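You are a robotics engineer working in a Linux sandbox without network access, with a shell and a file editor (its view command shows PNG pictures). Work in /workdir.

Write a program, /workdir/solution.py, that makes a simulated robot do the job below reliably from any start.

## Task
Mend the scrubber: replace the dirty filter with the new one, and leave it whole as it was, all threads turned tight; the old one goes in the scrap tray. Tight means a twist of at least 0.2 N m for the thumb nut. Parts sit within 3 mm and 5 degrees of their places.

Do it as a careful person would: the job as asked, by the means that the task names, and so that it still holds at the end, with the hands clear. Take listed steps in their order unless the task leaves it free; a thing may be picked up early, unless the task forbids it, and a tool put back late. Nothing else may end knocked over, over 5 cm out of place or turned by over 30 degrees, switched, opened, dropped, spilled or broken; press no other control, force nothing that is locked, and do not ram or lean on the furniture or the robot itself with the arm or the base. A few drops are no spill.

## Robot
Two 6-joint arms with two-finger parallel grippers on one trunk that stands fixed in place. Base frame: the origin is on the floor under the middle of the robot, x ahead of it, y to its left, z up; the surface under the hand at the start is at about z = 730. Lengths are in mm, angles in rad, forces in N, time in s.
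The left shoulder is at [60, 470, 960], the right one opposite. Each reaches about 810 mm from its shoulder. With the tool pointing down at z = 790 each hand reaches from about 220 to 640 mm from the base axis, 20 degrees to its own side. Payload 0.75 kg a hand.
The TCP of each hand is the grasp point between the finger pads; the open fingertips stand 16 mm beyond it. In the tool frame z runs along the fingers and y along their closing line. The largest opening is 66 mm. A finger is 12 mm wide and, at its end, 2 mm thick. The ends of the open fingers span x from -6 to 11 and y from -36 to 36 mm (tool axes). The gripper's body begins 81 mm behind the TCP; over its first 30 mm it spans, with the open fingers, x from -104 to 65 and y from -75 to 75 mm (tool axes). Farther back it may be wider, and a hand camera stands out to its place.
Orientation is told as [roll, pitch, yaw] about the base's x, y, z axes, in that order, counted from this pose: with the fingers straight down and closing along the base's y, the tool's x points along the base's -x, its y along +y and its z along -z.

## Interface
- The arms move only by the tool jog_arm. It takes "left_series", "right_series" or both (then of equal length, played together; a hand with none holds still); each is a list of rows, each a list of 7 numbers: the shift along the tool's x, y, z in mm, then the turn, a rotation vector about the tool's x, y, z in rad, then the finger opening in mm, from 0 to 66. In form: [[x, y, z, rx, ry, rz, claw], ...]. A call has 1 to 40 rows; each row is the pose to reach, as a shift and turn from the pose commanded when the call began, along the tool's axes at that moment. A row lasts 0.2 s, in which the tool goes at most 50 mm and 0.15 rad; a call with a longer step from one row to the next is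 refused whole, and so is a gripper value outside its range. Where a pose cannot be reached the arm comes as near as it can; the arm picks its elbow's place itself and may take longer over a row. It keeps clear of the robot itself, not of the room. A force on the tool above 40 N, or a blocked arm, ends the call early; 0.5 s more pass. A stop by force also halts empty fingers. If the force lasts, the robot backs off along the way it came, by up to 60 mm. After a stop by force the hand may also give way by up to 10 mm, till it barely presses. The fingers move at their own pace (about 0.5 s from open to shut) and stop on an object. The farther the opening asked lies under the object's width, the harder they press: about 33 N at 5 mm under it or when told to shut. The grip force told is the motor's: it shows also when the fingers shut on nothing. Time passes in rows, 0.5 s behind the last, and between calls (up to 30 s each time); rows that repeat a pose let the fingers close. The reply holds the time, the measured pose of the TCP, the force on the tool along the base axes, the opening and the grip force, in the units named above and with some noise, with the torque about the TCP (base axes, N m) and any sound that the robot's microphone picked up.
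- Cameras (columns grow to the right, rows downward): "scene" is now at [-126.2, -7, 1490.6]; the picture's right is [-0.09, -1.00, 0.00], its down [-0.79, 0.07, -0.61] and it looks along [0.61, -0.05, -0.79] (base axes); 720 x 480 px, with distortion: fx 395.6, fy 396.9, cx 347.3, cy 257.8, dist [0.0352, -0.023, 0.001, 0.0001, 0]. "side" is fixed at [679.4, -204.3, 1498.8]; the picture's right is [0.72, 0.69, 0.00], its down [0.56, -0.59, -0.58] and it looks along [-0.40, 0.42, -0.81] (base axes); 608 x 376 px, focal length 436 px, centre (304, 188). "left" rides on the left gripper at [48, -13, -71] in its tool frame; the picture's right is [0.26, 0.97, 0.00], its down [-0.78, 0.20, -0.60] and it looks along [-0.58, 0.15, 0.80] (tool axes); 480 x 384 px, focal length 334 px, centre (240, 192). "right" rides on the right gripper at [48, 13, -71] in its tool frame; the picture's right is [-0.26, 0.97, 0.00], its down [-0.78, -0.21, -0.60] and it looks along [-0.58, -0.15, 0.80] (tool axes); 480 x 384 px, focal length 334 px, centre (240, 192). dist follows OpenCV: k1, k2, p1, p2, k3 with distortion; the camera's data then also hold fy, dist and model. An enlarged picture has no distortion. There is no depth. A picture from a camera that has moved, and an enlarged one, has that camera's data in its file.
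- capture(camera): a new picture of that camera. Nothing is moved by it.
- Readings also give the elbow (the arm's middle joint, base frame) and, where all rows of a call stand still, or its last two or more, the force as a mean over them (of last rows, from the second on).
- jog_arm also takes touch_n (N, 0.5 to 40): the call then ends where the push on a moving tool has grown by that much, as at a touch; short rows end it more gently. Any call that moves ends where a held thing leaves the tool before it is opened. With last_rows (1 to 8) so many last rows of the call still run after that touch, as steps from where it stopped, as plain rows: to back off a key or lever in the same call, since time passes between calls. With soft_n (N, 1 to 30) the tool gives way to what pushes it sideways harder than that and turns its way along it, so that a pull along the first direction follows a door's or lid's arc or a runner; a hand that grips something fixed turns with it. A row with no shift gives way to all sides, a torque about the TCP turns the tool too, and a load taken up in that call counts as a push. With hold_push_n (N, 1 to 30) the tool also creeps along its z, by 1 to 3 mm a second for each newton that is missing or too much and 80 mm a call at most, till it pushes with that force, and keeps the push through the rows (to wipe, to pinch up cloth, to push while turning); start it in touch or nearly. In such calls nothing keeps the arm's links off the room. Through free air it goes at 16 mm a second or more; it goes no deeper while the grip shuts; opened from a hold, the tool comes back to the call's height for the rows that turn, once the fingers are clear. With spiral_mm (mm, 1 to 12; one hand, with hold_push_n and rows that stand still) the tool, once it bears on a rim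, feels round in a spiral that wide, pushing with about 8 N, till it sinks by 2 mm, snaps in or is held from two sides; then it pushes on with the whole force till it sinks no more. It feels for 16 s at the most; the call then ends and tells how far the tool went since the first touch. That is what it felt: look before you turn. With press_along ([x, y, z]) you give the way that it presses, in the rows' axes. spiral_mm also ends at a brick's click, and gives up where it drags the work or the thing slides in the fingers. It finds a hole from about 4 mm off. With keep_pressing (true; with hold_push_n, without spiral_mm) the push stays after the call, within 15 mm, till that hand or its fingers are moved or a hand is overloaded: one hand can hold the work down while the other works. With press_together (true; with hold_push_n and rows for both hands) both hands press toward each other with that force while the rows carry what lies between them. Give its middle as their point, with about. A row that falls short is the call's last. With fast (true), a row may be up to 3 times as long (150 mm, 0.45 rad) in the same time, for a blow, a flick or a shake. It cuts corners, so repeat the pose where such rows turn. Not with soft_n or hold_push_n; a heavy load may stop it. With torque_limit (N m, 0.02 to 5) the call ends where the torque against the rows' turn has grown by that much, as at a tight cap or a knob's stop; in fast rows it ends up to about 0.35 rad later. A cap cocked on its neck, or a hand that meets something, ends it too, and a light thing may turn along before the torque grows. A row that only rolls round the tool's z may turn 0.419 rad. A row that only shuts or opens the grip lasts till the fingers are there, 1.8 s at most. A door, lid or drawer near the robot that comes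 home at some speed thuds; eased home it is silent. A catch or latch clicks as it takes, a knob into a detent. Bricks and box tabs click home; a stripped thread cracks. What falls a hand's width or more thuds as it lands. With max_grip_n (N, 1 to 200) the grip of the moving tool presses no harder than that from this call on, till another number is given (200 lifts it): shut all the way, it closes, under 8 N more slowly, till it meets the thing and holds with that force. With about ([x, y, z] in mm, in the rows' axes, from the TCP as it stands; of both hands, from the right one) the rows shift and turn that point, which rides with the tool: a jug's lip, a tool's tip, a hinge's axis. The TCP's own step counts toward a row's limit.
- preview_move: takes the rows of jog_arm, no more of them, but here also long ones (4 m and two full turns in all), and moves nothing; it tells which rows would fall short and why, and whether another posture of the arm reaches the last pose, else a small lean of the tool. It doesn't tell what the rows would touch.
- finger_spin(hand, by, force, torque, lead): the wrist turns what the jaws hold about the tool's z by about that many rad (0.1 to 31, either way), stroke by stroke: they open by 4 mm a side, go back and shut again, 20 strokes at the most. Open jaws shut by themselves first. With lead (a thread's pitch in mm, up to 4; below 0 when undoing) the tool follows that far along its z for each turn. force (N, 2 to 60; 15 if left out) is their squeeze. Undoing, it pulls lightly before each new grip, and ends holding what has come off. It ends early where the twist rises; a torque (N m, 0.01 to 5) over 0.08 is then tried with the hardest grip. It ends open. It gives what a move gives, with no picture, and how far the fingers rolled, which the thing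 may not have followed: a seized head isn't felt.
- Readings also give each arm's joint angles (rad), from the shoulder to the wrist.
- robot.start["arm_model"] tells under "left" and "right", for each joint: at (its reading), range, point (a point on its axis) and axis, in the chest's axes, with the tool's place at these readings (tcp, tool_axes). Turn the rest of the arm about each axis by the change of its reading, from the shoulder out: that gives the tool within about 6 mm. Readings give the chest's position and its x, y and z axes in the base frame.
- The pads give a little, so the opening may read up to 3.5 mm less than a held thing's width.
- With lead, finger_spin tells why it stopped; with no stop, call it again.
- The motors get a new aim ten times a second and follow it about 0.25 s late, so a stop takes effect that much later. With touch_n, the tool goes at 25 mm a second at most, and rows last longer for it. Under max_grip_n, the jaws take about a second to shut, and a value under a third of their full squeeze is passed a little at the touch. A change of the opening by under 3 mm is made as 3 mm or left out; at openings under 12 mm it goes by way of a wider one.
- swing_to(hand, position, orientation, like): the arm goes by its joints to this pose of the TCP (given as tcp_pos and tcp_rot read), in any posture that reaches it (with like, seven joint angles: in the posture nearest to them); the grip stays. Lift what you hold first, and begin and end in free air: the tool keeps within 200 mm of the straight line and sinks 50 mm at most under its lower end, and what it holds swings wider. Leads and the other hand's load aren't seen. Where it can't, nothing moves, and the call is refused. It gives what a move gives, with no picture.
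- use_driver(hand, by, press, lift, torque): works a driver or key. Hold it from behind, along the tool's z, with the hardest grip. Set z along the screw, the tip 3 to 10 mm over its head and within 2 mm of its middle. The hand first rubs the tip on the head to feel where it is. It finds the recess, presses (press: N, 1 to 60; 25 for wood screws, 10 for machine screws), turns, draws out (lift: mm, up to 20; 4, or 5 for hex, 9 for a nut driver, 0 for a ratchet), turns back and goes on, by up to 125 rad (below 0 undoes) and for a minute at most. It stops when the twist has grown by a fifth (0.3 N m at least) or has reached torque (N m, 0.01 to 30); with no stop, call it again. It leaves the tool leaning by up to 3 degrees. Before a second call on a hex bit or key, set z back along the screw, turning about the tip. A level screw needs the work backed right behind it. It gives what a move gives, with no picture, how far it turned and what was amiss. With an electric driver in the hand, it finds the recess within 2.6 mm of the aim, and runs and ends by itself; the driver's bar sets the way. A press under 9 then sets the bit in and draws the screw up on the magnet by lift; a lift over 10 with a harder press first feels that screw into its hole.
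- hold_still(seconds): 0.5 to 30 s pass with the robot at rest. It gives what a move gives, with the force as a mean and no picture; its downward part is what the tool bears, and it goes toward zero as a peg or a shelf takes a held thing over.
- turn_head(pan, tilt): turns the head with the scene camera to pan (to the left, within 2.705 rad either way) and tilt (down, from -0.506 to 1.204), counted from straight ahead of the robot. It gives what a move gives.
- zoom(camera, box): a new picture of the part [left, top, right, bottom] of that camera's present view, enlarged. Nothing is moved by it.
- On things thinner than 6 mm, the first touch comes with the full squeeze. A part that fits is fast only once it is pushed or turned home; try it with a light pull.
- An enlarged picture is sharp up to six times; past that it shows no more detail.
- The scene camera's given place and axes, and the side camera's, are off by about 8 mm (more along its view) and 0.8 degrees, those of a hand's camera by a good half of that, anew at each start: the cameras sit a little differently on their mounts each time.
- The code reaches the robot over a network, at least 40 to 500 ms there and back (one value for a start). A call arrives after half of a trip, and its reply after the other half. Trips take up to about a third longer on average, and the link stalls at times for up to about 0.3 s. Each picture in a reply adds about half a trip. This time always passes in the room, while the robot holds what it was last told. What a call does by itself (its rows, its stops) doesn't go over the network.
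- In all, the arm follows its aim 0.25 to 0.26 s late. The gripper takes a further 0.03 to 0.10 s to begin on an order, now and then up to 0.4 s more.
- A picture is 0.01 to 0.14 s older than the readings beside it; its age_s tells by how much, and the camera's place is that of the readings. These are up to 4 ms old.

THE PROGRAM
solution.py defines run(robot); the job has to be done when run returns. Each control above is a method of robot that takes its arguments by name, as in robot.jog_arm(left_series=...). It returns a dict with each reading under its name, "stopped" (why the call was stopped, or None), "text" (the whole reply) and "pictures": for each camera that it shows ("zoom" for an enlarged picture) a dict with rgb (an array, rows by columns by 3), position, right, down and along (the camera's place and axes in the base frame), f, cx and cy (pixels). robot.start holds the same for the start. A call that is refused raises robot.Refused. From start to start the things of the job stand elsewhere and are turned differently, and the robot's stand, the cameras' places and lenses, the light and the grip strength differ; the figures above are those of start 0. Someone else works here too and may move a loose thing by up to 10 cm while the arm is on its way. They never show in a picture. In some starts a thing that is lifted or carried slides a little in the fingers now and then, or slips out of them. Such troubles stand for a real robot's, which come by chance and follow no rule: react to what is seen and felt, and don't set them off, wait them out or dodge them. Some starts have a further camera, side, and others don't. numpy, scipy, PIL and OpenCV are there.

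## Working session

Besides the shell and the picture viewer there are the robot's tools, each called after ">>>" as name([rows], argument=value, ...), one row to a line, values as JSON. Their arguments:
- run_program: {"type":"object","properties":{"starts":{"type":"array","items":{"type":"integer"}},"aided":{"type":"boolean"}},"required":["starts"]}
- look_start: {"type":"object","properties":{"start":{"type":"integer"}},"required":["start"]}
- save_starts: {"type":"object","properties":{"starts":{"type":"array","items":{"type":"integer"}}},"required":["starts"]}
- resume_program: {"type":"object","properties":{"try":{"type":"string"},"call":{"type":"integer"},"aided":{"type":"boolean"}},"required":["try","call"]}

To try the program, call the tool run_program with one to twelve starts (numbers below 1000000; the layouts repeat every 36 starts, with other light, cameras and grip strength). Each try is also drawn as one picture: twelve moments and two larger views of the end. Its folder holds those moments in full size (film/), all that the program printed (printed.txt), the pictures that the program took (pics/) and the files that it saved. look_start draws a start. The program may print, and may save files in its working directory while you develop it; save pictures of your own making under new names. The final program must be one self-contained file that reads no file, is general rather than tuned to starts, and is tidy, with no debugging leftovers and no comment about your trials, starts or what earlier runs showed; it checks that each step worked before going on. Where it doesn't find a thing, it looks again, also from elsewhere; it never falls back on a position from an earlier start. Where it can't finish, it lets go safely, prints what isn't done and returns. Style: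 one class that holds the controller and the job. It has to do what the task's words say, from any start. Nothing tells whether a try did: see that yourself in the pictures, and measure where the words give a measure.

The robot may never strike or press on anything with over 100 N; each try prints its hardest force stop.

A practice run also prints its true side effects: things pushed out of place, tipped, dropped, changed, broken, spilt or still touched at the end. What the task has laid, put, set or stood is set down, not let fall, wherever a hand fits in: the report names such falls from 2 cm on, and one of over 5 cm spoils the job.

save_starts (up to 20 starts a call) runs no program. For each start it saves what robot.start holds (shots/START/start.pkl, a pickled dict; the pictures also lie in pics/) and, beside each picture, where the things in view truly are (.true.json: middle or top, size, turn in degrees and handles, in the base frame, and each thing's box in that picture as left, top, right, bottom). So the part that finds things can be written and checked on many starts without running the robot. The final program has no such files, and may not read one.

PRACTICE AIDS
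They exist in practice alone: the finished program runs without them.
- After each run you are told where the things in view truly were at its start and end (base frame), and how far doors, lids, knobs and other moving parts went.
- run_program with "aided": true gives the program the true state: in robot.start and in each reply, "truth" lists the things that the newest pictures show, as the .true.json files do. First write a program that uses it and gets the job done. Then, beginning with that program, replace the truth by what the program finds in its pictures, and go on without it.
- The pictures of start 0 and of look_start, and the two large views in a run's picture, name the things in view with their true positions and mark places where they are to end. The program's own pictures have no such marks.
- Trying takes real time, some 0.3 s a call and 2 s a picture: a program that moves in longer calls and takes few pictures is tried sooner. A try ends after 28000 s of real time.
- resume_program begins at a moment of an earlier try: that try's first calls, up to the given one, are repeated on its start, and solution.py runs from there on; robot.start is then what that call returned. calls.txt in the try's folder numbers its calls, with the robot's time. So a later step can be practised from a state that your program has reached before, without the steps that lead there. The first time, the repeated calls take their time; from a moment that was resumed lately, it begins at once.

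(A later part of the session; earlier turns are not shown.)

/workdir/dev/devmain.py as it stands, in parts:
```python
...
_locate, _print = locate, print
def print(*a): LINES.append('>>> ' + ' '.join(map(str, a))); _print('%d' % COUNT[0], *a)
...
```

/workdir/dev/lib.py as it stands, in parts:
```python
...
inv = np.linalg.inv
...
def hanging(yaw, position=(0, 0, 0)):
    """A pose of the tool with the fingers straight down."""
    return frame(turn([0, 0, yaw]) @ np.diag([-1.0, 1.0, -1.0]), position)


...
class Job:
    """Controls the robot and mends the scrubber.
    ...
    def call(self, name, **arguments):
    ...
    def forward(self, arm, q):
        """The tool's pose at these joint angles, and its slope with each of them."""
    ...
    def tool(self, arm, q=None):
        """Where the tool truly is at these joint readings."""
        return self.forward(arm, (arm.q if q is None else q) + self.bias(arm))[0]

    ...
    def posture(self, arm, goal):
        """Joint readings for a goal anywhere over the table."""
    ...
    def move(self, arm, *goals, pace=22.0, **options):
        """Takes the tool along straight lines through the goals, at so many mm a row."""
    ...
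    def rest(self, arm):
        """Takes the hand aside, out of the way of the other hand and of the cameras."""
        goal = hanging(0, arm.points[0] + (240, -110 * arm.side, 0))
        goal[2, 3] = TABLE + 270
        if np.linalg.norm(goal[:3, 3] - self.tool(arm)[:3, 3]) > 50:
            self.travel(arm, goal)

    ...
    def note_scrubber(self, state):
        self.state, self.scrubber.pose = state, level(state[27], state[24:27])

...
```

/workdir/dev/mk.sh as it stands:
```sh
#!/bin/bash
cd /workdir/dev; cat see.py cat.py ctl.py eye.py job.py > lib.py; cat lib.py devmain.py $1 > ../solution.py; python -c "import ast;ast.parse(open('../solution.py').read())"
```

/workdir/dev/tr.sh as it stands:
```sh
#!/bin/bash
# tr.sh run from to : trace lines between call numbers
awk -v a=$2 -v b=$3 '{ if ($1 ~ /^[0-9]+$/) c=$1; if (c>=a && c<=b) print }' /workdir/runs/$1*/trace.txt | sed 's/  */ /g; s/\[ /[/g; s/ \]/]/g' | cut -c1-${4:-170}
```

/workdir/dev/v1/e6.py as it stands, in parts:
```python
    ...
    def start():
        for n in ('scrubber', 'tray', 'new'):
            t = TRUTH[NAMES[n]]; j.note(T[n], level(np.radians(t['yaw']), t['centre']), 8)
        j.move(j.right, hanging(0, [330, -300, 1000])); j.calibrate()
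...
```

```bash
cd /workdir/dev && cat see.py; cat raw.py dbg.py ed.py; ls /workdir/runs
```

```text
from types import SimpleNamespace

import cv2
import numpy as np
from scipy.optimize import lsq_linear
from scipy.spatial.transform import Rotation


def turn(vector):
    return Rotation.from_rotvec(vector).as_matrix()


def turn_of(matrix):
    return Rotation.from_matrix(matrix).as_rotvec()


def frame(rotation=np.eye(3), position=(0, 0, 0)):
    pose = np.eye(4)
    pose[:3, :3], pose[:3, 3] = rotation, position
    return pose


def apply(pose, points):
    return np.asarray(points) @ pose[:3, :3].T + pose[:3, 3]


inv = np.linalg.inv


def level(yaw, position=(0, 0, 0)):
    return frame(turn([0, 0, yaw]), position)


def shift(x=0.0, y=0.0, z=0.0):
    return frame(position=(x, y, z))


def hanging(yaw, position=(0, 0, 0)):
    """A pose of the tool with the fingers straight down."""
    return frame(turn([0, 0, yaw]) @ np.diag([-1.0, 1.0, -1.0]), position)


def yaw_of(pose):
    return np.arctan2(-pose[0, 1], pose[1, 1])


def tilt_of(pose):
    return np.arccos(np.clip(pose[2, 2], -1, 1))


def wrapped(angle, period=2 * np.pi):
    return (angle + period / 2) % period - period / 2


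def misfit(goal, pose):
    """The shift and the turn that lead from the pose to the goal."""
    return np.r_[goal[:3, 3] - pose[:3, 3], turn_of(goal[:3, :3] @ pose[:3, :3].T)]


def nudged(pose, step):
    return frame(turn(step[3:]) @ pose[:3, :3], pose[:3, 3] + step[:3])


def camera_of(picture):
    axes = np.array([picture['right'], picture['down'], picture['along']]).T
    return frame(Rotation.from_matrix(axes).as_matrix(), picture['position'])


def pixels(picture, points):
    """Pixel indices of points given in the camera's frame."""
    flat = points[..., :2] / np.maximum(points[..., 2:], 1.0)
    return flat * picture['f'] + (picture['cx'] - 0.5, picture['cy'] - 0.5)


def ring(x, a, b, r, z, step=2.0):
    """Points and tangents round a level, rounded rectangle of half sides a, b (a circle if a = b = r)."""
    rows = []
    for k in range(4):
        u, v = (b, a) if k % 2 else (a, b)
        n, m = int(2 * (v - r) / step), max(int(1.6 * r / step), 4 if r == a else 2)
        side = [(u, (v - r) * ((2 * i + 1) / n - 1), 0, 1) for i in range(n)]
        bend = [(u - r + r * np.cos(t), v - r + r * np.sin(t), -np.sin(t), np.cos(t))
                for t in (np.arange(m) + 0.5) * np.pi / 2 / m]
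        rows += [((px + 1j * py) * 1j ** k + x, (tx + 1j * ty) * 1j ** k) for px, py, tx, ty in side + bend]
    p, t = np.array(rows).T
    return np.c_[p.real, p.imag, np.full(len(p), z), t.real, t.imag, np.zeros(len(p))]


def hidden(solids, points, eye):
    """Which points lie behind one of the solids as seen from the eye."""
    ray = eye - points
    ray /= np.linalg.norm(ray, axis=1)[:, None]
    q = points[:, None] + np.r_[0.6, 1.2, 2:30:1.5, 30:120:3][:, None] * ray[:, None]
    out = np.zeros(len(points), bool)
    for x, a, b, r, z0, z1 in solids:
        out |= ((beyond(q, x, a, b, r) < -0.1) & (q[..., 2] > z0 - 0.01) & (q[..., 2] < z1 - 0.01)).any(1)
    return out


def outline(shape, eye):
    """The edges of a shape that show from the eye: rows of a point and its tangent."""
    levels = {s[:4] + (z,) for s in shape['solids'] for z in s[4:]} | set(shape['marks'])
    parts = [ring(*level) for level in sorted(levels)]
    for x, a, b, r, z0, z1 in shape['solids']:
        rim = ring(x, a, b, r, z0, 0.25)
        facing = (eye[0] - rim[:, 0]) * rim[:, 4] - (eye[1] - rim[:, 1]) * rim[:, 3] > 0
        for p in rim[facing != np.roll(facing, 1)]:
            parts += [[[p[0], p[1], z, 0, 0, 1]] for z in np.arange(z0 + 1, z1 - 0.5, 2)]
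    edges = np.vstack(parts)
    return edges[~hidden(shape['solids'], edges[:, :3], eye)]


def in_view(picture, uv, margin=3):
    """Which pixels lie in the picture and are not masked."""
    h, w = picture['rgb'].shape[:2]
    inside = (uv[..., 0] > margin) & (uv[..., 0] < w - 1 - margin) & (uv[..., 1] > margin) & (uv[..., 1] < h - 1 - margin)
    if 'mask' in picture:
        inside &= ~picture['mask'][np.clip(uv[..., 1], 0, h - 1).astype(int), np.clip(uv[..., 0], 0, w - 1).astype(int)]
    return inside


def edge_gaps(picture, pose, edges, reach):
    """How far the picture's edges lie from the drawn ones, and how that changes with the pose."""
    if 'soft' not in picture:
        picture['soft'] = cv2.GaussianBlur(picture['rgb'].astype(np.float32), (0, 0), 0.7)
    points = apply(pose, edges[:, :3])
    uv = pixels(picture, points)
    along = pixels(picture, points + 0.1 * edges[:, 3:] @ pose[:3, :3].T) - uv
    along /= np.linalg.norm(along, axis=1)[:, None] + 1e-9
    normal = along[:, ::-1] * (1, -1)
    steps = np.arange(-reach - 1.5, reach + 1.6, 0.5)
    line = uv[:, None] + steps[:, None] * normal[:, None]
    profile = sum(cv2.remap(picture['soft'], (line + k * along[:, None]).astype(np.float32), None, cv2.INTER_LINEAR,
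                            borderMode=cv2.BORDER_REPLICATE) for k in (-1.2, 0, 1.2)) / 3
    slope, steps = np.linalg.norm(profile[:, 2:] - profile[:, :-2], axis=2), steps[1:-1]
    a, b, c = slope[:, :-2], slope[:, 1:-1], slope[:, 2:]
    merit = np.sqrt(b) * np.exp(-0.5 * (steps[1:-1] / (0.8 * reach)) ** 2) * ((b >= a) & (b >= c))
    i, k = np.arange(len(uv)), merit.argmax(1)
    a, b, c = a[i, k], b[i, k], c[i, k]
    gap = steps[k + 1] + 0.25 * (a - c) / np.minimum(a - 2 * b + c, -1e-6)
    seen = in_view(picture, uv)
    weight = seen * (merit[i, k] > 0) * np.clip((b - 2.5) / 6, 0, 1)
    grad = np.c_[normal, -(normal * points[:, :2]).sum(1) / points[:, 2]] * picture['f'] / points[:, 2:]
    return np.where(weight > 0, gap, 0), weight, np.c_[grad, np.cross(points - pose[:3, 3], grad)], seen


def refine(picture, pose, edges, guess, spread, reaches=(6, 4, 3, 2, 2, 1.5)):
    """Fits a pose (camera's frame) to the picture's edges; spread holds the doubts of the guess in its own axes."""
    axes = np.kron(np.eye(2), guess[:3, :3])
    stiff = axes / np.square(spread) @ axes.T
    for reach in reaches:
        gap, weight, slope, seen = edge_gaps(picture, pose, edges, reach)
        step, noise = np.zeros(6), max(0.45, reach / 3.5)
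        for _ in range(6):
            w = weight / (1 + ((gap - slope @ step) / (1.5 * noise)) ** 2) ** 2 / (2 * noise) ** 2
            firmness = slope.T @ (slope * w[:, None])
            step = np.linalg.solve(firmness + stiff, slope.T @ (w * gap) - stiff @ misfit(pose, guess))
        pose = nudged(pose, step)
    good = weight * np.exp(-((gap - slope @ step) / 0.8) ** 2)
    return SimpleNamespace(pose=pose, share=good.sum() / max(seen.sum(), 0.3 * len(seen)), good=good, edges=edges,
                           firmness=firmness)


def edge_field(picture, blur):
    """Local edge direction as a doubled angle, nearly independent of contrast."""
    if picture.get('field') is None:
        image = cv2.GaussianBlur(np.sqrt(picture['rgb'].astype(np.float32) + 10), (0, 0), 1.0)
        g = cv2.Sobel(image, -1, 1, 0) + 1j * cv2.Sobel(image, -1, 0, 1)
        field = (g * g).sum(2) / ((abs(g) ** 2).sum(2) + 6.0)
        if 'mask' in picture:
            field[picture['mask']] = 0
        picture['field'] = np.dstack([field.real, field.imag]).astype(np.float32)
    return cv2.GaussianBlur(picture['field'], (0, 0), blur)


def rate(picture, field, rotations, positions, edges):
    """How well the edges agree with the picture for each of many poses (camera's frame)."""
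    scores, (f, cx, cy) = [], (float(picture[key]) for key in ('f', 'cx', 'cy'))
    points, tangents = edges[:, :3].T.astype(np.float32), edges[:, 3:].T.astype(np.float32)
    for i in range(0, len(positions), 4000):
        turned = rotations[i:i + 4000].astype(np.float32)
        p, t = turned @ points + positions[i:i + 4000, :, None].astype(np.float32), turned @ tangents
        x, y = p[:, 0] / p[:, 2], p[:, 1] / p[:, 2]
        dx, dy = t[:, 0] - x * t[:, 2], t[:, 1] - y * t[:, 2]
        seen = cv2.remap(field, x * f + (cx - 0.5), y * f + (cy - 0.5), cv2.INTER_LINEAR)
        scores.append(((seen[..., 0] * (dy * dy - dx * dx) - seen[..., 1] * 2 * dx * dy) / (dx * dx + dy * dy + 1e-6)).mean(1))
    return np.concatenate(scores)


def anneal(picture, pose, edges, spread, seed, count=1200):
    """Random search round a pose; spread holds the doubts along the thing's axes and about them, through its middle."""
    rng, spread = np.random.default_rng(seed), np.array(spread, float)
    scale = picture['f'] / np.linalg.norm(pose[:3, 3])
    edges, middle = edges[::max(1, len(edges) // 130)], edges[:, :3].mean(0)
    offsets = rng.normal(size=(3 * count, 6)) * spread
    jitter = max(spread[:3].max() * scale / 2.5, 2.5)
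    share = 0.4
    while True:
        rotations = pose[:3, :3] @ turn(offsets[:, 3:])
        positions = apply(pose, offsets[:, :3] + middle) - rotations @ middle
        score = rate(picture, edge_field(picture, jitter), rotations, positions, edges)
        score -= 0.006 * score.max() * np.square(offsets / spread).sum(1)
        best = np.argsort(-score)[:count // 15]
        if jitter < 1.5:
            return [frame(rotations[i], positions[i]) for i in best[:12:4]]
        kept = offsets[rng.choice(best, count)]
        offsets = kept + 0.35 * (offsets[rng.choice(best, count)] - offsets[rng.choice(best, count)]) + rng.normal(size=(count, 6)) * spread * share * 0.3
        jitter, share = jitter * 0.8, share * 0.8


def locate(picture, guess, shape, spread, enough=0.0):
    """The pose of a shape in the camera's frame, searched for round a guess, and anew while too few edges agree."""
    def fit_from(pose, *reaches):
        return refine(picture, pose, outline(shape, inv(pose)[:3, 3]), guess, spread, *reaches)

    best = fit_from(guess)
    for seed in range(6):
        pose, doubts = (best.pose, np.minimum(spread, 5)) if seed % 2 else (guess, spread)
        starts = anneal(picture, pose, outline(shape, inv(pose)[:3, 3]), doubts, seed)
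        best = max(best, *map(fit_from, starts), key=lambda fit: fit.share)
        if best.share > enough:
            break
    return fit_from(best.pose, (3, 2, 1.5))


def beyond(points, x, a, b, r):
    """How far points lie outside a rounded rectangle, seen from above (below zero inside)."""
    u, v = abs(points[..., 0] - x) - a + r, abs(points[..., 1]) - b + r
    return np.hypot(np.maximum(u, 0), np.maximum(v, 0)) + np.minimum(np.maximum(u, v), 0) - r


def grid(a, b, step):
    """Level points round the origin, out to the half sides a and b."""
    x, y = np.meshgrid(np.arange(-(a // step), a // step + 1) * step, np.arange(-(b // step), b // step + 1) * step)
    return np.dstack([x, y, 0 * x])


def likeness(tones, tone, slack):
    return np.exp(-0.5 * np.square((tones - tone) / slack).sum(-1))


def coloured_spots(picture, plane, half_sides, thing, count=4):
    """Poses on a plane (camera's frame) where the picture has the colour and the pattern of the thing's top, with scores."""
    points = grid(*half_sides, 2.0)
    uv = pixels(picture, apply(plane @ shift(z=thing.height), points)).astype(np.float32)
    soft = cv2.GaussianBlur(picture['rgb'], (0, 0), 0.6 * picture['f'] / np.linalg.norm(plane[:3, 3]))
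    logs, seen = np.log(cv2.remap(soft, uv, None, cv2.INTER_LINEAR) + 12.0), in_view(picture, uv)
    tones, wood = np.dstack([logs.mean(2), logs[..., 0] - logs[..., 1], logs[..., 1] - logs[..., 2]]), np.array(WOOD)
    for _ in range(3):
        weight = likeness(tones, wood, (0.4, 0.1, 0.1)) * seen + 1e-12
        wood = (tones * weight[..., None]).sum((0, 1)) / weight.sum()
    like = likeness(tones - wood, thing.tone, (0.4, 0.17, 0.22)) * seen
    bare = np.maximum(like, likeness(tones, wood, (0.3, 0.1, 0.1)))

    def mean_over(patch, image=like):
        return cv2.filter2D(image.astype(np.float32), -1, patch / max(patch.sum(), 1), borderType=cv2.BORDER_CONSTANT)

    yaws, scores = np.arange(1 if thing.round else 18) * np.pi / 18, []
    for yaw in yaws:
        near = apply(level(-yaw), grid(thing.face[1] * 1.4 + 10, thing.face[1] * 1.4 + 10, 2.0))
        face, window = beyond(near, *thing.face), beyond(near, *thing.window)
        ends = [(face < -1) & (window > 1) & (side * near[..., 0] >= 0) for side in (-1, 1)]
        ends = [mean_over(end) / np.maximum(mean_over(end, seen), 0.6) for end in ends]
        scores.append(np.minimum(*ends) * (1 - mean_over(window < -2, bare)) * (1 - 0.7 * mean_over((face > 2) & (face < 10))))
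    best, turns, spots = np.max(scores, 0), np.argmax(scores, 0), []
    for _ in range(count):
        at = np.unravel_index(best.argmax(), best.shape)
        spots.append((best[at], plane @ level(yaws[turns[at]], points[at])))
        best[np.linalg.norm(points - points[at], axis=2) < thing.width] = 0
    return spots
from dbg import *
import sys
run,a,b=sys.argv[1],int(sys.argv[2]),int(sys.argv[3]); off=int(sys.argv[4]) if len(sys.argv)>4 else 0
L=[l for l in log(run) if l[0]!='fit']
for i,(n,arg,r) in enumerate(L,1+off):
    if a<=i<=b and n=='jog_arm':
        h='left' if 'left_series' in arg else 'right'; rows=arg[h+'_series']
        extra=[l for l in r['text'].split('\n') if not l.startswith(('left_','right_','time','chest','head','left joints','right joints'))]
        print(i,len(rows),np.round(rows[-1][:3],1),np.round(np.array(rows[-1][3:6])*1000),'q',r[h+'_joint angles'],r[h+'_tcp_pos'],r[h+'_wrist_force'],' | '.join(extra)[:200])
from lib import *
import pickle,glob
np.set_printoptions(precision=2,suppress=True,linewidth=200)
def draw(p,pose,edges,good=None,sc=1,im=None,gam=0.7):
    if im is None: im=cv2.resize(np.uint8(255*(p['rgb'][...,::-1]/255.)**gam),None,fx=sc,fy=sc,interpolation=cv2.INTER_CUBIC)
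    for i,q in enumerate(pixels(p,apply(pose,edges[:,:3]))):
        if abs(q).max()<5000: cv2.circle(im,tuple(int(v) for v in np.round((q+.5)*sc-.5)),1,(0,255,0) if good is None or len(good)!=len(edges) or good[i]>.5 else (255,0,255),-1)
    return im
def rectify(p,pose,z=0,s=8,a=56,b=36,gam=0.7):
    X,Y=np.meshgrid(np.arange(-a,a,1/s),np.arange(b,-b,-1/s))
    u=pixels(p,apply(pose,np.stack([X,Y,z+0*X],-1))).astype(np.float32)
    return np.uint8(255*(cv2.remap(np.ascontiguousarray(p['rgb'][...,::-1]),u,None,cv2.INTER_CUBIC)/255.)**gam)
def sheet(ims,cols=4,name='/tmp/a.png',size=None):
    size=size or ims[0].shape[1::-1]
    ims=[cv2.resize(i,size,interpolation=cv2.INTER_AREA) for i in ims]; ims+=[ims[0]*0]*(-len(ims)%cols)
    cv2.imwrite(name,np.vstack([np.hstack(ims[r:r+cols]) for r in range(0,len(ims),cols)]))
def log(run): return pickle.load(open(glob.glob('/workdir/runs/%s*/log.pkl'%run)[0],'rb'))
def fits(run): return [l[1] for l in log(run) if l[0]=='fit']
def show(run,ids,cols=3,sc=1.3,name='/tmp/a.png'):
    F=fits(run); ims=[]
    for i in ids:
        f=F[i]; im=draw(withrgb(run,f),f['fit']['pose'],f['fit']['edges'],f['fit']['good'],sc); cv2.putText(im,'#%d %.2f'%(i,f['fit']['share']),(5,20),0,.7,(0,255,255),2); ims.append(im)
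    sheet(ims,cols,name)
import functools,os
@functools.lru_cache(None)
def picmap(run):
    d=glob.glob('/workdir/runs/%s*'%run)[0]
    files=sorted([g for g in glob.glob(d+'/pics/*.png') if not os.path.basename(g).startswith('000')],key=lambda g:int(os.path.basename(g).split('_')[0]))
    L=[l for l in log(run) if l[0]!='fit']
    first=min([l[1]['call'] for l in log(run) if l[0]=='fit' ][:1])
    calls=[i+1 for i,l in enumerate(L) if l[0] in('capture','zoom')]
    off=first-[c for c in calls][0] if first>20 else 0
    return [c+off for c in calls],files[-len(calls):]
def withrgb(run,f):
    calls,files=picmap(run)
    g=[files[max(i for i,c in enumerate(calls) if c<=f['call'])]]
    p=dict(f['pic'],rgb=np.ascontiguousarray(cv2.imread(g[0])[...,::-1]))
    if 'mask' in p: p['mask']=np.unpackbits(p['mask'])[:p['rgb'].shape[0]*p['rgb'].shape[1]].reshape(p['rgb'].shape[:2])>0
    return p
def crop(run,ids,sc=4,half=75,cols=3,name='/tmp/a.png'):
    F=fits(run); ims=[]
    for i in ids:
        f=F[i]; p=withrgb(run,f); im=draw(p,f['fit']['pose'],f['fit']['edges'],f['fit']['good'],sc)
        c=(pixels(p,apply(f['fit']['pose'],[0,0,8]))*sc).astype(int); h=half*sc
        im=cv2.copyMakeBorder(im,h,h,h,h,0)[c[1]:c[1]+2*h,c[0]:c[0]+2*h].copy()
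        cv2.putText(im,'#%d %.2f'%(i,f['fit']['share']),(5,20),0,.7,(0,255,255),2); ims.append(im)
    sheet(ims,cols,name)
if __name__=='__main__':
    import sys; ids=[int(a) for a in sys.argv[2:]]; show(sys.argv[1],ids,3 if len(ids)>4 else 2,1.2 if len(ids)>4 else 1.6)
def sub(f,a,b,n=1):
    s=open(f).read(); assert s.count(a)==n,(f,a,s.count(a)); open(f,'w').write(s.replace(a,b))
def between(f,a,b,new):
    s=open(f).read(); i=s.index(a); j=s.index(b,i) if b else len(s); open(f,'w').write(s[:i]+new+s[j:])
003_start0
004_start0
005_start3
006_start1
006_start3
007_start3
008_start3
009_start3
010_start0
011_start0
012_start0
013_start36
013_start39
013_start43
013_start63
014_start100
014_start72
014_start75
014_start79
015_start100
016_start100
017_start100
```

View /workdir/start0/pics/000_scene.png

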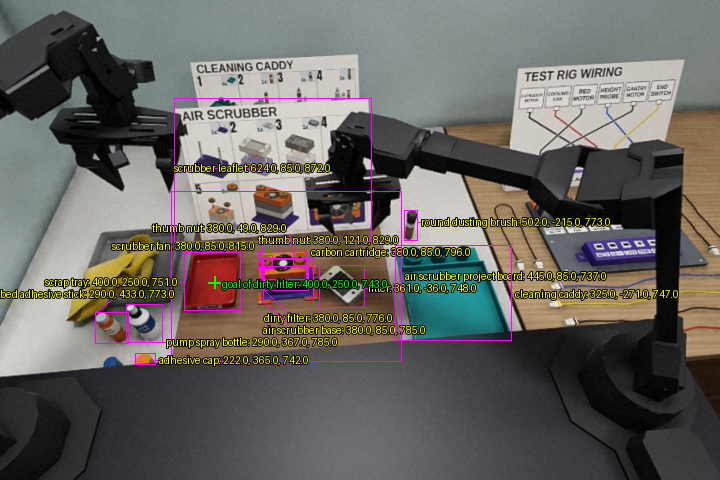

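```bash
cd /workdir/dev && grep -l "swing_to\|finger_spin" *.py old/* v1/* v2/* 2>/dev/null; cat e8.py; echo ------; cat e9.py; python - <<'E'
import json,glob,collections
c=collections.Counter()
for f in sorted(glob.glob('/workdir/shots/*/pics/*scene*.true.json')):
    t=json.load(open(f)); t=t if isinstance(t,list) else t.get('things',t)
    s=int(f.split('/')[3])
    if s<36:
        b=[x for x in t if x['name']=='air scrubber base']
        if b: c[tuple(b[0]['centre'][:2])]+=1
print(c)
E
```

```text
e4.py


def run(robot):
    j = Job(robot); a = j.left
    j.note_scrubber(np.r_[np.zeros(24), 430, 35, 739, -np.pi / 2])
    def show(tag): _print(tag, np.round(a.q[1:3] * 1e3).astype(int), int(a.q[4] * 1e3), j.read(a, 'tcp_pos'), j.read(a, 'wrist_force')[0], 't%.1f' % j.reply['time'])
    def send(dq, rows=1, hold=0):
        global C
        new = C + dq
        p = inv(j.forward(a, C)[0])
        j.play_rows(a, [p @ j.forward(a, C + dq * (i + 1) / rows)[0] for i in range(rows)] + [p @ j.forward(a, new)[0]] * hold); C = new
    global C
    j.rest(j.right)
    q = j.posture(a, hanging(-0.9, (400, 30, 900))); j.move(a, j.tool(a, q)); show('far')
    C = a.aim.copy(); _print('aim', np.round(C * 1e3))
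    for b in (0.30, 0.20, 0.14):
        e = a.straight + b - C[2]
        send(np.array([0, -e / 2, e, 0, -e / 2, 0]), 4); _print('aim', np.round(C * 1e3)); show('b%.2f' % b)
        for k in range(3): send(np.zeros(6)); show(' row')
        j.call('hold_still', seconds=2); show(' still')
        send(np.zeros(6), 10); show(' 10 rows')
        for k in (1, -1): j.play_rows(a, [level(k * 0.4 * (i + 1)) for i in range(5)]); show(' roll')
        for d in (0.03, -0.03): send(np.eye(6)[1] * d, 2); show(' J2 %+.2f' % d)
------


def run(robot):
    j = Job(robot); a = j.left
    j.note_scrubber(np.r_[np.zeros(24), 430, 35, 739, -np.pi / 2])
    out = np.array([320, -506, 0]) / 598.7
    def show(tag):
        pose, J = j.forward(a, a.q)
        extra = [l for l in j.reply['text'].split('\n') if not l.startswith(('left_', 'right_', 'time', 'chest', 'head', 'left joints', 'right joints'))]
        _print(tag, *np.round(a.q[[1, 2, 4]] * 1e3).astype(int), 'z %.1f r %.1f lean %.1f' % (pose[2, 3], (pose[:3, 3] - a.points[0]) @ out, np.degrees(pose[:3, 2] @ out)), ' '.join(extra)[:70])
    def rows(rs): j.call('jog_arm', left_series=[[*map(float, r), 66] for r in rs])
    def go(v, n=2): v = R.T @ v; rows([[*(v * (i + 1) / n), 0, 0, 0] for i in range(n)])
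    def rolls():
        for s in (1, -1, -1, 1): rows([[0, 0, 0, 0, 0, 2.4 * s * (i + 1) / 6] for i in range(6)]); show(' roll')
    j.rest(j.right)
    p = np.r_[(a.points[0] + out * 586)[:2], 846]; R = hanging(-1.0)[:3, :3]
    j.move(a, hanging(-1.0, p + (0, 0, 100)), hanging(-1.0, p)); show('start'); rolls()
    for k in range(6): go(out * 3); show('out')
    rolls()
    for k in range(2): go(out * 4); show('out')
    rolls()
    for s in (1, -1):
        for k in range(4): go(np.array([0, 0, 4.0 * s])); show('z %d' % s)
    rolls()
    go(-out * 40, 4); show('back')
Counter({(430.0, 35.0): 21, (380.0, 85.0): 4, (430.0, 85.0): 4, (480.0, 85.0): 3, (380.0, 35.0): 2, (430.0, 135.0): 1, (480.0, 135.0): 1})
```

```bash
cd /workdir/dev && cat ../runs/016_start100/printed.txt | cut -c1-150 | head -70; python - <<'E'
import pickle,numpy as np
np.set_printoptions(precision=3,suppress=True,linewidth=200)
s=pickle.load(open('/workdir/shots/0/start.pkl','rb'))
for k,v in s['arm_model']['left'].items(): print(k,np.array(v))
E
```

```text
start 1011 468 1681 12 z 896.6 r 5.58 tau 1.52 2.48 2.41
one row 1 1030 438 1696 -387 z 894.7 r 4.41 tau -0.99 -1.09 -0.85
one row 1 1035 419 1709 -778 z 896.9 r 3.76 tau 1.19 1.96 2.0
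one row 1 1037 421 1708 -1178 z 895.6 r 3.83 tau 1.35 2.0 1.94
one row 1 1041 410 1711 -1582 z 896.1 r 3.46 tau -1.15 -1.08 -0.72
one row 1 1042 422 1703 -1979 z 892.4 r 3.86 tau -0.82 -0.84 -0.62
one row -1 1042 415 1710 -1599 z 894.3 r 3.62 tau -0.82 -1.04 -0.91
one row -1 1044 443 1691 -1201 z 885.1 r 4.60 tau -0.62 -1.1 -1.13
one row -1 1042 420 1708 -803 z 892.9 r 3.80 tau -0.09 -0.36 -0.45
one row -1 1045 460 1683 -400 z 879.5 r 5.25 tau -0.87 -1.87 -2.03
one row -1 1041 417 1712 -2 z 894.4 r 3.69 tau 0.34 0.39 0.35
6 rows 1 1042 449 1688 -2379 z 884.4 r 4.83 tau 0.44 0.34 0.13
6 rows -1 1040 428 1707 5 z 891.6 r 4.06 tau 1.11 1.5 1.37
6 rows -1 1040 424 1702 2398 z 892.3 r 3.94 tau 0.29 0.5 0.51
6 rows 1 1044 403 1719 19 z 896.6 r 3.24 tau 0.9 1.8 2.04
6 rows 1 1054 431 1703 -2379 z 882.7 r 4.18 tau 0.34 -0.07 -0.36
6 rows -1 1053 443 1693 -2 z 879.7 r 4.61 tau -0.63 -1.69 -1.99
24 rows 1 1051 448 1687 -2381 z 879.3 r 4.81 tau -1.36 -2.23 -2.21
24 rows -1 1049 436 1696 7 z 884.1 r 4.35 tau -0.12 -0.33 -0.43
24 rows -1 1047 442 1695 2402 z 883.2 r 4.57 tau -0.27 -0.58 -0.61
24 rows 1 1048 438 1699 16 z 883.7 r 4.43 tau 1.29 1.3 0.93
24 rows 1 1046 445 1696 -2382 z 882.8 r 4.69 tau 1.62 1.23 0.56
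24 rows -1 1052 421 1707 3 z 886.3 r 3.83 tau 0.1 -0.09 -0.19
z 1 1052 436 1696 7 z 882.0 r 4.36 tau -0.97 -1.62 -1.63
z 1 1052 438 1695 7 z 881.6 r 4.42 tau 1.1 0.93 0.54
z 1 1052 438 1688 7 z 881.2 r 4.43 tau -1.26 -1.68 -1.51
z 1 1053 456 1676 7 z 875.8 r 5.09 tau -0.82 -1.73 -1.86
z 1 1054 464 1669 7 z 873.0 r 5.41 tau -1.24 -2.01 -1.94
z 1 1054 482 1656 7 z 867.2 r 6.18 tau -1.39 -2.34 -2.26
z 1 1054 496 1646 7 z 863.1 r 6.80 tau -1.05 -2.3 -2.41
z -1 1054 496 1648 7 z 863.3 r 6.82 tau 0.26 -0.66 -1.14
z -1 1053 497 1653 7 z 863.6 r 6.86 tau 1.43 0.77 0.02
z -1 1051 480 1665 9 z 869.8 r 6.10 tau 1.58 1.12 0.41
z -1 1050 466 1676 9 z 874.5 r 5.49 tau 1.03 0.65 0.16
z -1 1049 457 1683 9 z 878.0 r 5.15 tau 1.57 1.53 1.02
z -1 1048 456 1684 9 z 878.4 r 5.10 tau 0.81 0.73 0.42
z -1 1048 445 1695 9 z 881.7 r 4.68 tau 1.55 0.85 0.09
x 1 1048 445 1695 9 z 881.9 r 4.67 tau 0.4 -0.12 -0.47
x 1 1049 445 1695 9 z 881.4 r 4.67 tau -1.08 -1.76 -1.74
x 1 1048 458 1686 9 z 877.7 r 5.20 tau 0.32 -0.17 -0.5
x 1 1048 459 1686 9 z 877.9 r 5.23 tau 0.0 -0.46 -0.7
x 1 1047 459 1686 9 z 878.2 r 5.22 tau 0.02 -0.58 -0.87
x 1 1048 469 1682 9 z 874.7 r 5.61 tau -1.0 -2.36 -2.61
x 1 1043 480 1677 9 z 874.6 r 6.10 tau -1.1 -2.65 -2.9
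x -1 1042 482 1676 9 z 874.8 r 6.17 tau -0.0 -0.6 -0.86
x -1 1040 474 1680 9 z 877.7 r 5.86 tau 1.62 1.36 0.71
x -1 1040 473 1681 9 z 878.1 r 5.79 tau 1.47 1.01 0.34
x -1 1039 471 1682 9 z 879.3 r 5.70 tau 1.99 1.79 1.06
x -1 1038 456 1689 8 z 884.7 r 5.10 tau 2.22 2.16 1.44
x -1 1038 452 1691 9 z 885.7 r 4.95 tau 1.59 1.67 1.21
x -1 1038 450 1692 9 z 886.0 r 4.89 tau 1.3 1.56 1.29
spin 1037 443 1698 9 z 888.6 r 4.62 tau 1.64 1.76 1.33
stopped: the jaws are shut, and hold nothing
spin 1037 442 1698 9 z 889.1 r 4.58 tau 0.97 1.24 1.07
stopped: the jaws are shut, and hold nothing
at [ 0.677  0.003  0.     1.444 -0.001  1.706  0.674]
range [[-3.054  3.054]
 [-1.815  1.222]
 [ 0.     0.   ]
 [ 0.035  3.107]
 [-3.054  3.054]
 [-1.833  2.199]
 [-3.054  3.054]]
point [[ 60.  470.  -48.1]
 [ 60.  470.    0. ]
 [ 60.  470.    0. ]
 [107.  432.2 299.8]
 [261.7 307.9 324.7]
 [339.  245.7 337.1]
 [338.3 246.5 232.4]]
axis [[ 0.     0.    -1.   ]
 [ 0.626  0.779  0.   ]
 [ 0.     0.     0.   ]
 [ 0.626  0.779  0.   ]
 [-0.773  0.622 -0.124]
 [ 0.626  0.779  0.001]
 [ 0.007 -0.008  1.   ]]
slides [False False False False False False False]
tcp [337.6 247.2 137.4]
tool_axes [[-1.     0.002  0.007]
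 [ 0.003  1.     0.008]
 [-0.006  0.008 -1.   ]]
```

```bash
cd /workdir/dev && cat > e10.py <<'E'


def run(robot):
    j = Job(robot); a = j.left
    j.note_scrubber(np.r_[np.zeros(24), 430, 35, 739, -np.pi / 2])
    def show(tag):
        pose, J = j.forward(a, a.q)
        extra = [l for l in j.reply['text'].split('\n') if not l.startswith(('left_', 'right_', 'time', 'chest', 'head', 'left joints', 'right joints'))]
        _print(tag, *np.round(a.q * 1e3).astype(int), 'z %.1f t %.1f' % (pose[2, 3], j.reply['time']), ' '.join(extra)[:60])
    def swing(q, tag):
        pose = j.forward(a, q)[0]
        rot = Rotation.from_matrix((pose @ inv(hanging(0)))[:3, :3]).as_euler('xyz')
        try: j.call('swing_to', hand='left', position=pose[:3, 3].tolist(), orientation=rot.tolist(), like=np.insert(q, 2, 0).tolist())
        except robot.Refused as e: _print('refused', str(e)[:200])
        show(tag)
    j.rest(j.right)
    q = j.posture(a, hanging(-0.9, (400, 30, 900))); j.move(a, j.tool(a, q)); show('far')
    e = a.straight + 0.25 - q[2]; q = q + np.array([0, -e / 2, e, 0, -e / 2, 0]); _print('aim', np.round(q * 1e3))
    swing(q, 'there')
    for s in (1, -1, 1, -1, 1, -1, 1, -1, 0):
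        q[5] = 2.75 * s; swing(q, ' swing')
    for d in (0.01, 0.01, 0.01, -0.01, -0.01, -0.01, -0.01):
        q[2] += d; swing(q, ' elbow %.0f' % (q[2] * 1e3))
    for s in (1, -1, -1, 1, 1, -1):
        j.call('jog_arm', left_series=[[0, 0, 0, 0, 0, 2.4 * s * (i + 1) / 6, 66] for i in range(6)] + [[0, 0, 0, 0, 0, 2.4 * s + 0.002 * k, 66] for k in (1, 2, 3, 2, 1, 0)]); show(' roll+tiny')
    swing(q, 'again')
    for s in (1, -1, -1, 1, 1, -1):
        j.call('jog_arm', left_series=[[0, 0, 0, 0, 0, 2.4 * s * (i + 1) / 6, 66] for i in range(6)] + [[0, 0, k, 0, 0, 2.4 * s, 66] for k in (2, 0, -2, 0)]); show(' roll+z')
    swing(q, 'again')
E
./mk.sh e10.py
```

```text
(no output)
```

>>> run_program(starts=[100], aided=true)

```text
start 100: the program ran to its end; ended at 89 s after 33 calls; force stops 0; side effects: none; picture: runs/018_start100/film.png
truly, at the start (base frame, mm): filter middle [506.0, -44.0, 748.0], turned 81.0 degrees; carbon cartridge middle [480.0, 85.0, 796.0], turned -90.0 degrees; scrubber fan middle [480.0, 85.0, 815.0], turned -90.0 degrees; thumb nut middle [480.0, 121.0, 829.0], turned -90.0 degrees; thumb nut middle [480.0, 49.0, 829.0], turned -90.0 degrees; dirty filter middle [480.0, 85.0, 776.0], turned -90.0 degrees; scrap top [500.0, 250.0, 743.0], turned -90.0 degrees; air scrubber base middle [480.0, 85.0, 785.0], turned -90.0 degrees; cleaning caddy middle [425.0, -271.0, 747.0], turned -90.0 degrees; air scrubber project board middle [545.0, 85.0, 737.0], turned -90.0 degrees; round dusting brush middle [602.0, -215.0, 773.0], turned -90.0 degrees; pump spray bottle middle [390.0, 367.0, 785.0], turned -90.0 degrees; adhesive cap middle [322.0, 365.0, 742.0], turned -90.0 degrees; scrap tray middle [500.0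, 250.0, 751.0], turned -90.0 degrees; bed adhesive stick middle [390.0, 433.0, 773.0], turned -90.0 degrees; spray cap middle [322.0, 425.0, 743.0], turned -90.0 degrees
truly, at the end (base frame, mm): filter middle [506.0, -44.0, 748.0], turned 81.0 degrees; carbon cartridge middle [480.0, 85.0, 796.0], turned -90.0 degrees; scrubber fan middle [480.0, 85.0, 815.0], turned -90.0 degrees; thumb nut middle [480.0, 121.0, 829.0], turned -90.0 degrees; thumb nut middle [480.0, 49.0, 829.0], turned -90.0 degrees; dirty filter middle [480.0, 85.0, 776.0], turned -90.0 degrees; scrap top [500.0, 250.0, 743.0], turned -90.0 degrees; air scrubber base middle [480.0, 85.0, 785.0], turned -90.0 degrees; air scrubber project board middle [545.0, 85.0, 737.0], turned -90.0 degrees; scrap tray middle [500.0, 250.0, 751.0], turned -90.0 degrees; fan lead plug middle [288.0, -489.0, 735.0], turned 180.0 degrees; round dusting brush middle [602.0, -215.0, 773.0], turned -90.0 degrees; motor lead plug middle [332.0, -513.0, 735.0], turned 180.0 degrees; switch lead plug middle [376.0, -497.0, 735.0], turned 180.0 degrees; cleaning caddy middle [425.0, -271.0, 747.0], turned -90.0 degrees; scrubber leaflet middle [724.0, 85.0, 872.0], turned -90.0 degrees
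far 914 818 854 -3 1489 11 z 891.3 t 7.0 
aim [ 913. 1007.  446.    0. 1689.   12.]
there 915 1010 469 -3 1682 11 z 896.8 t 8.2 
 swing 913 1018 457 -1 1688 2745 z 895.9 t 11.0 
 swing 913 1025 461 0 1688 -2746 z 890.8 t 15.9 
 swing 913 1029 431 -1 1707 2745 z 897.1 t 20.7 
 swing 913 1031 472 2 1675 -2744 z 883.6 t 25.5 
 swing 913 1033 473 0 1676 2747 z 882.6 t 30.4 
 swing 913 1031 455 -2 1686 -2745 z 888.9 t 35.2 
 swing 912 1032 445 2 1691 2745 z 891.3 t 40.1 
 swing 913 1033 442 -2 1698 -2745 z 891.8 t 44.9 
 swing 913 1033 457 2 1688 -5 z 886.9 t 47.9 
 elbow 456 913 1035 473 2 1679 3 z 881.2 t 48.7 
 elbow 466 912 1035 482 2 1681 2 z 878.7 t 49.5 
 elbow 476 913 1035 490 1 1681 3 z 875.9 t 50.4 
 elbow 466 913 1036 483 0 1681 3 z 877.8 t 51.2 
 elbow 456 913 1033 466 0 1692 3 z 884.5 t 52.0 
 elbow 446 913 1035 466 0 1680 2 z 883.4 t 52.8 
 elbow 436 913 1033 463 0 1681 3 z 885.5 t 53.7 
 roll+tiny 913 1031 456 -2 1682 -2403 z 888.0 t 56.7 
 roll+tiny 913 1031 447 -2 1688 -3 z 891.2 t 59.7 
 roll+tiny 913 1032 454 1 1679 2398 z 888.4 t 62.8 
 roll+tiny 913 1035 447 0 1682 1 z 888.5 t 65.8 
 roll+tiny 913 1034 456 0 1679 -2402 z 886.7 t 68.9 
 roll+tiny 913 1035 416 0 1705 -7 z 898.1 t 71.9 
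again 913 1035 416 0 1705 -7 z 898.1 t 72.7 
 roll+z 913 1037 429 -2 1693 -2395 z 892.8 t 75.3 
 roll+z 913 1036 443 -2 1688 -5 z 889.6 t 78.0 
 roll+z 913 1036 449 0 1680 2396 z 887.2 t 80.6 
 roll+z 913 1034 435 -2 1695 6 z 893.1 t 83.2 
 roll+z 913 1037 454 -2 1680 -2397 z 885.7 t 85.8 
 roll+z 913 1035 445 -2 1689 -2 z 889.3 t 88.5 
again 913 1035 445 -2 1689 -2 z 889.6 t 89.3
```

```bash
cd /workdir/dev && grep -n "slipped\|left the tool" ../runs/01[34]*/trace.txt | cut -c1-220; n=$(grep "left the tool" ../runs/014_start72/trace.txt | head -1 | cut -d' ' -f1); ./tr.sh 014_start72 $((n-8)) $((n+3)); python raw.py 014_start72 $((n-2)) $n | cut -c1-400; echo; grep "=====\|^>>>" ../runs/013_start36/trace.txt | cut -c1-140
```

```text
../runs/014_start72/trace.txt:143:157 t356 STOP row 6 (left hand): the held thing left the tool
../runs/014_start72/trace.txt:145:>>> Trying again: the fan slipped out of the hand.
../runs/014_start75/trace.txt:105:149 t320 STOP row 15 (left hand): the held thing left the tool
149 t343 sight left True #49 0.78 [-0.7 -0.1 -0.2 -0. 0.7 -0.2] s3 [378.8 87.9 739.8] -90.3 [20 3 -9 -64 21 -56] 
150 t346 settle 1 True [0.1 0.6 0.9 0.3 -0.1 0.1]
151 t346 sight left True #50 0.77 [-0.6 -0.3 -0.2 -0.1 0.5 0.] s2 [378.8 87.8 739.9] -90.3 [19 3 -9 -63 20 -56] 
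152 t348 settle 1 True [-0.4 -0.6 -0.9 0. 0. 0.2]
153 t349 roll J7 -0.642 gap 52.9 32.4 F [-0.9, 1.3, 8.5] M -0.02 [379.5 85.7 830.1]
154 t349 hold fan True #51 0.77 [-0.3 0.6 -0.3 -0. 0.3 0.3] [0.7 -0.1 -0.7 -0.2 0.3 0.3]
155 t352 TRUE fan 379,85,824,-90,0
155 t352 move [377.7 85.6 839.5] [1.2 -0.1 4.7 -0.4 -0.1 -0.4] [1.0, -1.4, -4.1]
156 t354 TRUE fan 379,86,838,-90,0
156 t354 move [378.1 86.6 853.] [0.8 -1. 0.4 -0.4 -0.2 0.1] [-0.3, 0.4, -4.3]
157 t356 STOP row 6 (left hand): the held thing left the tool
157 t356 TRUE fan 380,86,815,-90,0
>>> Trying again: the fan slipped out of the hand.
159 t361 move [379. 86.2 905.] [1.2 -1.7 6. -0.6 -0.5 -0.2] [-0.4, 1.1, -2.8]
159 t361 ===== 3 take off the fan
155 6 [ -6.9   0.9 -36.2] [-22. -42.  10.] q [0.86, 0.635, 0.0, 1.375, 0.061, 1.119, -0.637] [377.5, 83.2, 838.7] [1.0, -1.4, -4.1] 
156 6 [ -0.3   1.5 -14.1] [-1. -8.  6.] q [0.859, 0.614, 0.0, 1.363, 0.061, 1.152, -0.648] [377.7, 84.1, 852.2] [-0.3, 0.4, -4.3] 
157 6 [ -1.8   0.1 -14. ] [-2. -8.  1.] q [0.855, 0.586, 0.0, 1.349, 0.07, 1.175, -0.653] [379.6, 82.3, 870.3] [0.2, 0.5, 0.0] stopped in row 6 (left hand): the held thing left the tool; the commanded pose is now the measured one

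0 t0 ===== 0 find the scrubber
27 t65 ===== 1 take off the left nut
70 t164 ===== 2 take off the right nut
118 t272 ===== 3 take off the fan
137 t305 ===== 4 take off the cartridge
158 t342 ===== 5 lay the dirty filter in the scrap tray
183 t387 ===== 6 fit the new filter
230 t473 ===== 7 fit the cartridge
252 t514 ===== 8 fit the fan
286 t568 ===== 9 tighten the left nut
362 t715 ===== 10 tighten the right nut
>>> Trying again: the right nut is not on its stud.
388 t761 ===== 10 tighten the right nut
>>> Trying again: the right nut is no longer where it was.
397 t785 ===== 10 tighten the right nut
>>> Trying again: the right nut is no longer where it was.
406 t809 ===== 10 tighten the right nut
>>> Trying again: the right nut is no longer where it was.
415 t834 ===== 10 tighten the right nut
>>> Trying again: the left hand was stopped.
425 t858 ===== 10 tighten the right nut
>>> Trying again: the right nut is no longer where it was.
429 t870 ===== 10 tighten the right nut
>>> Trying again: the right nut is no longer where it was.
438 t893 ===== 10 tighten the right nut
>>> Trying again: the right nut is no longer where it was.
>>> Stopped because it went wrong too often. Not done: tighten the right nut; check the work.
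>>> t 924.3 cpu 42
```

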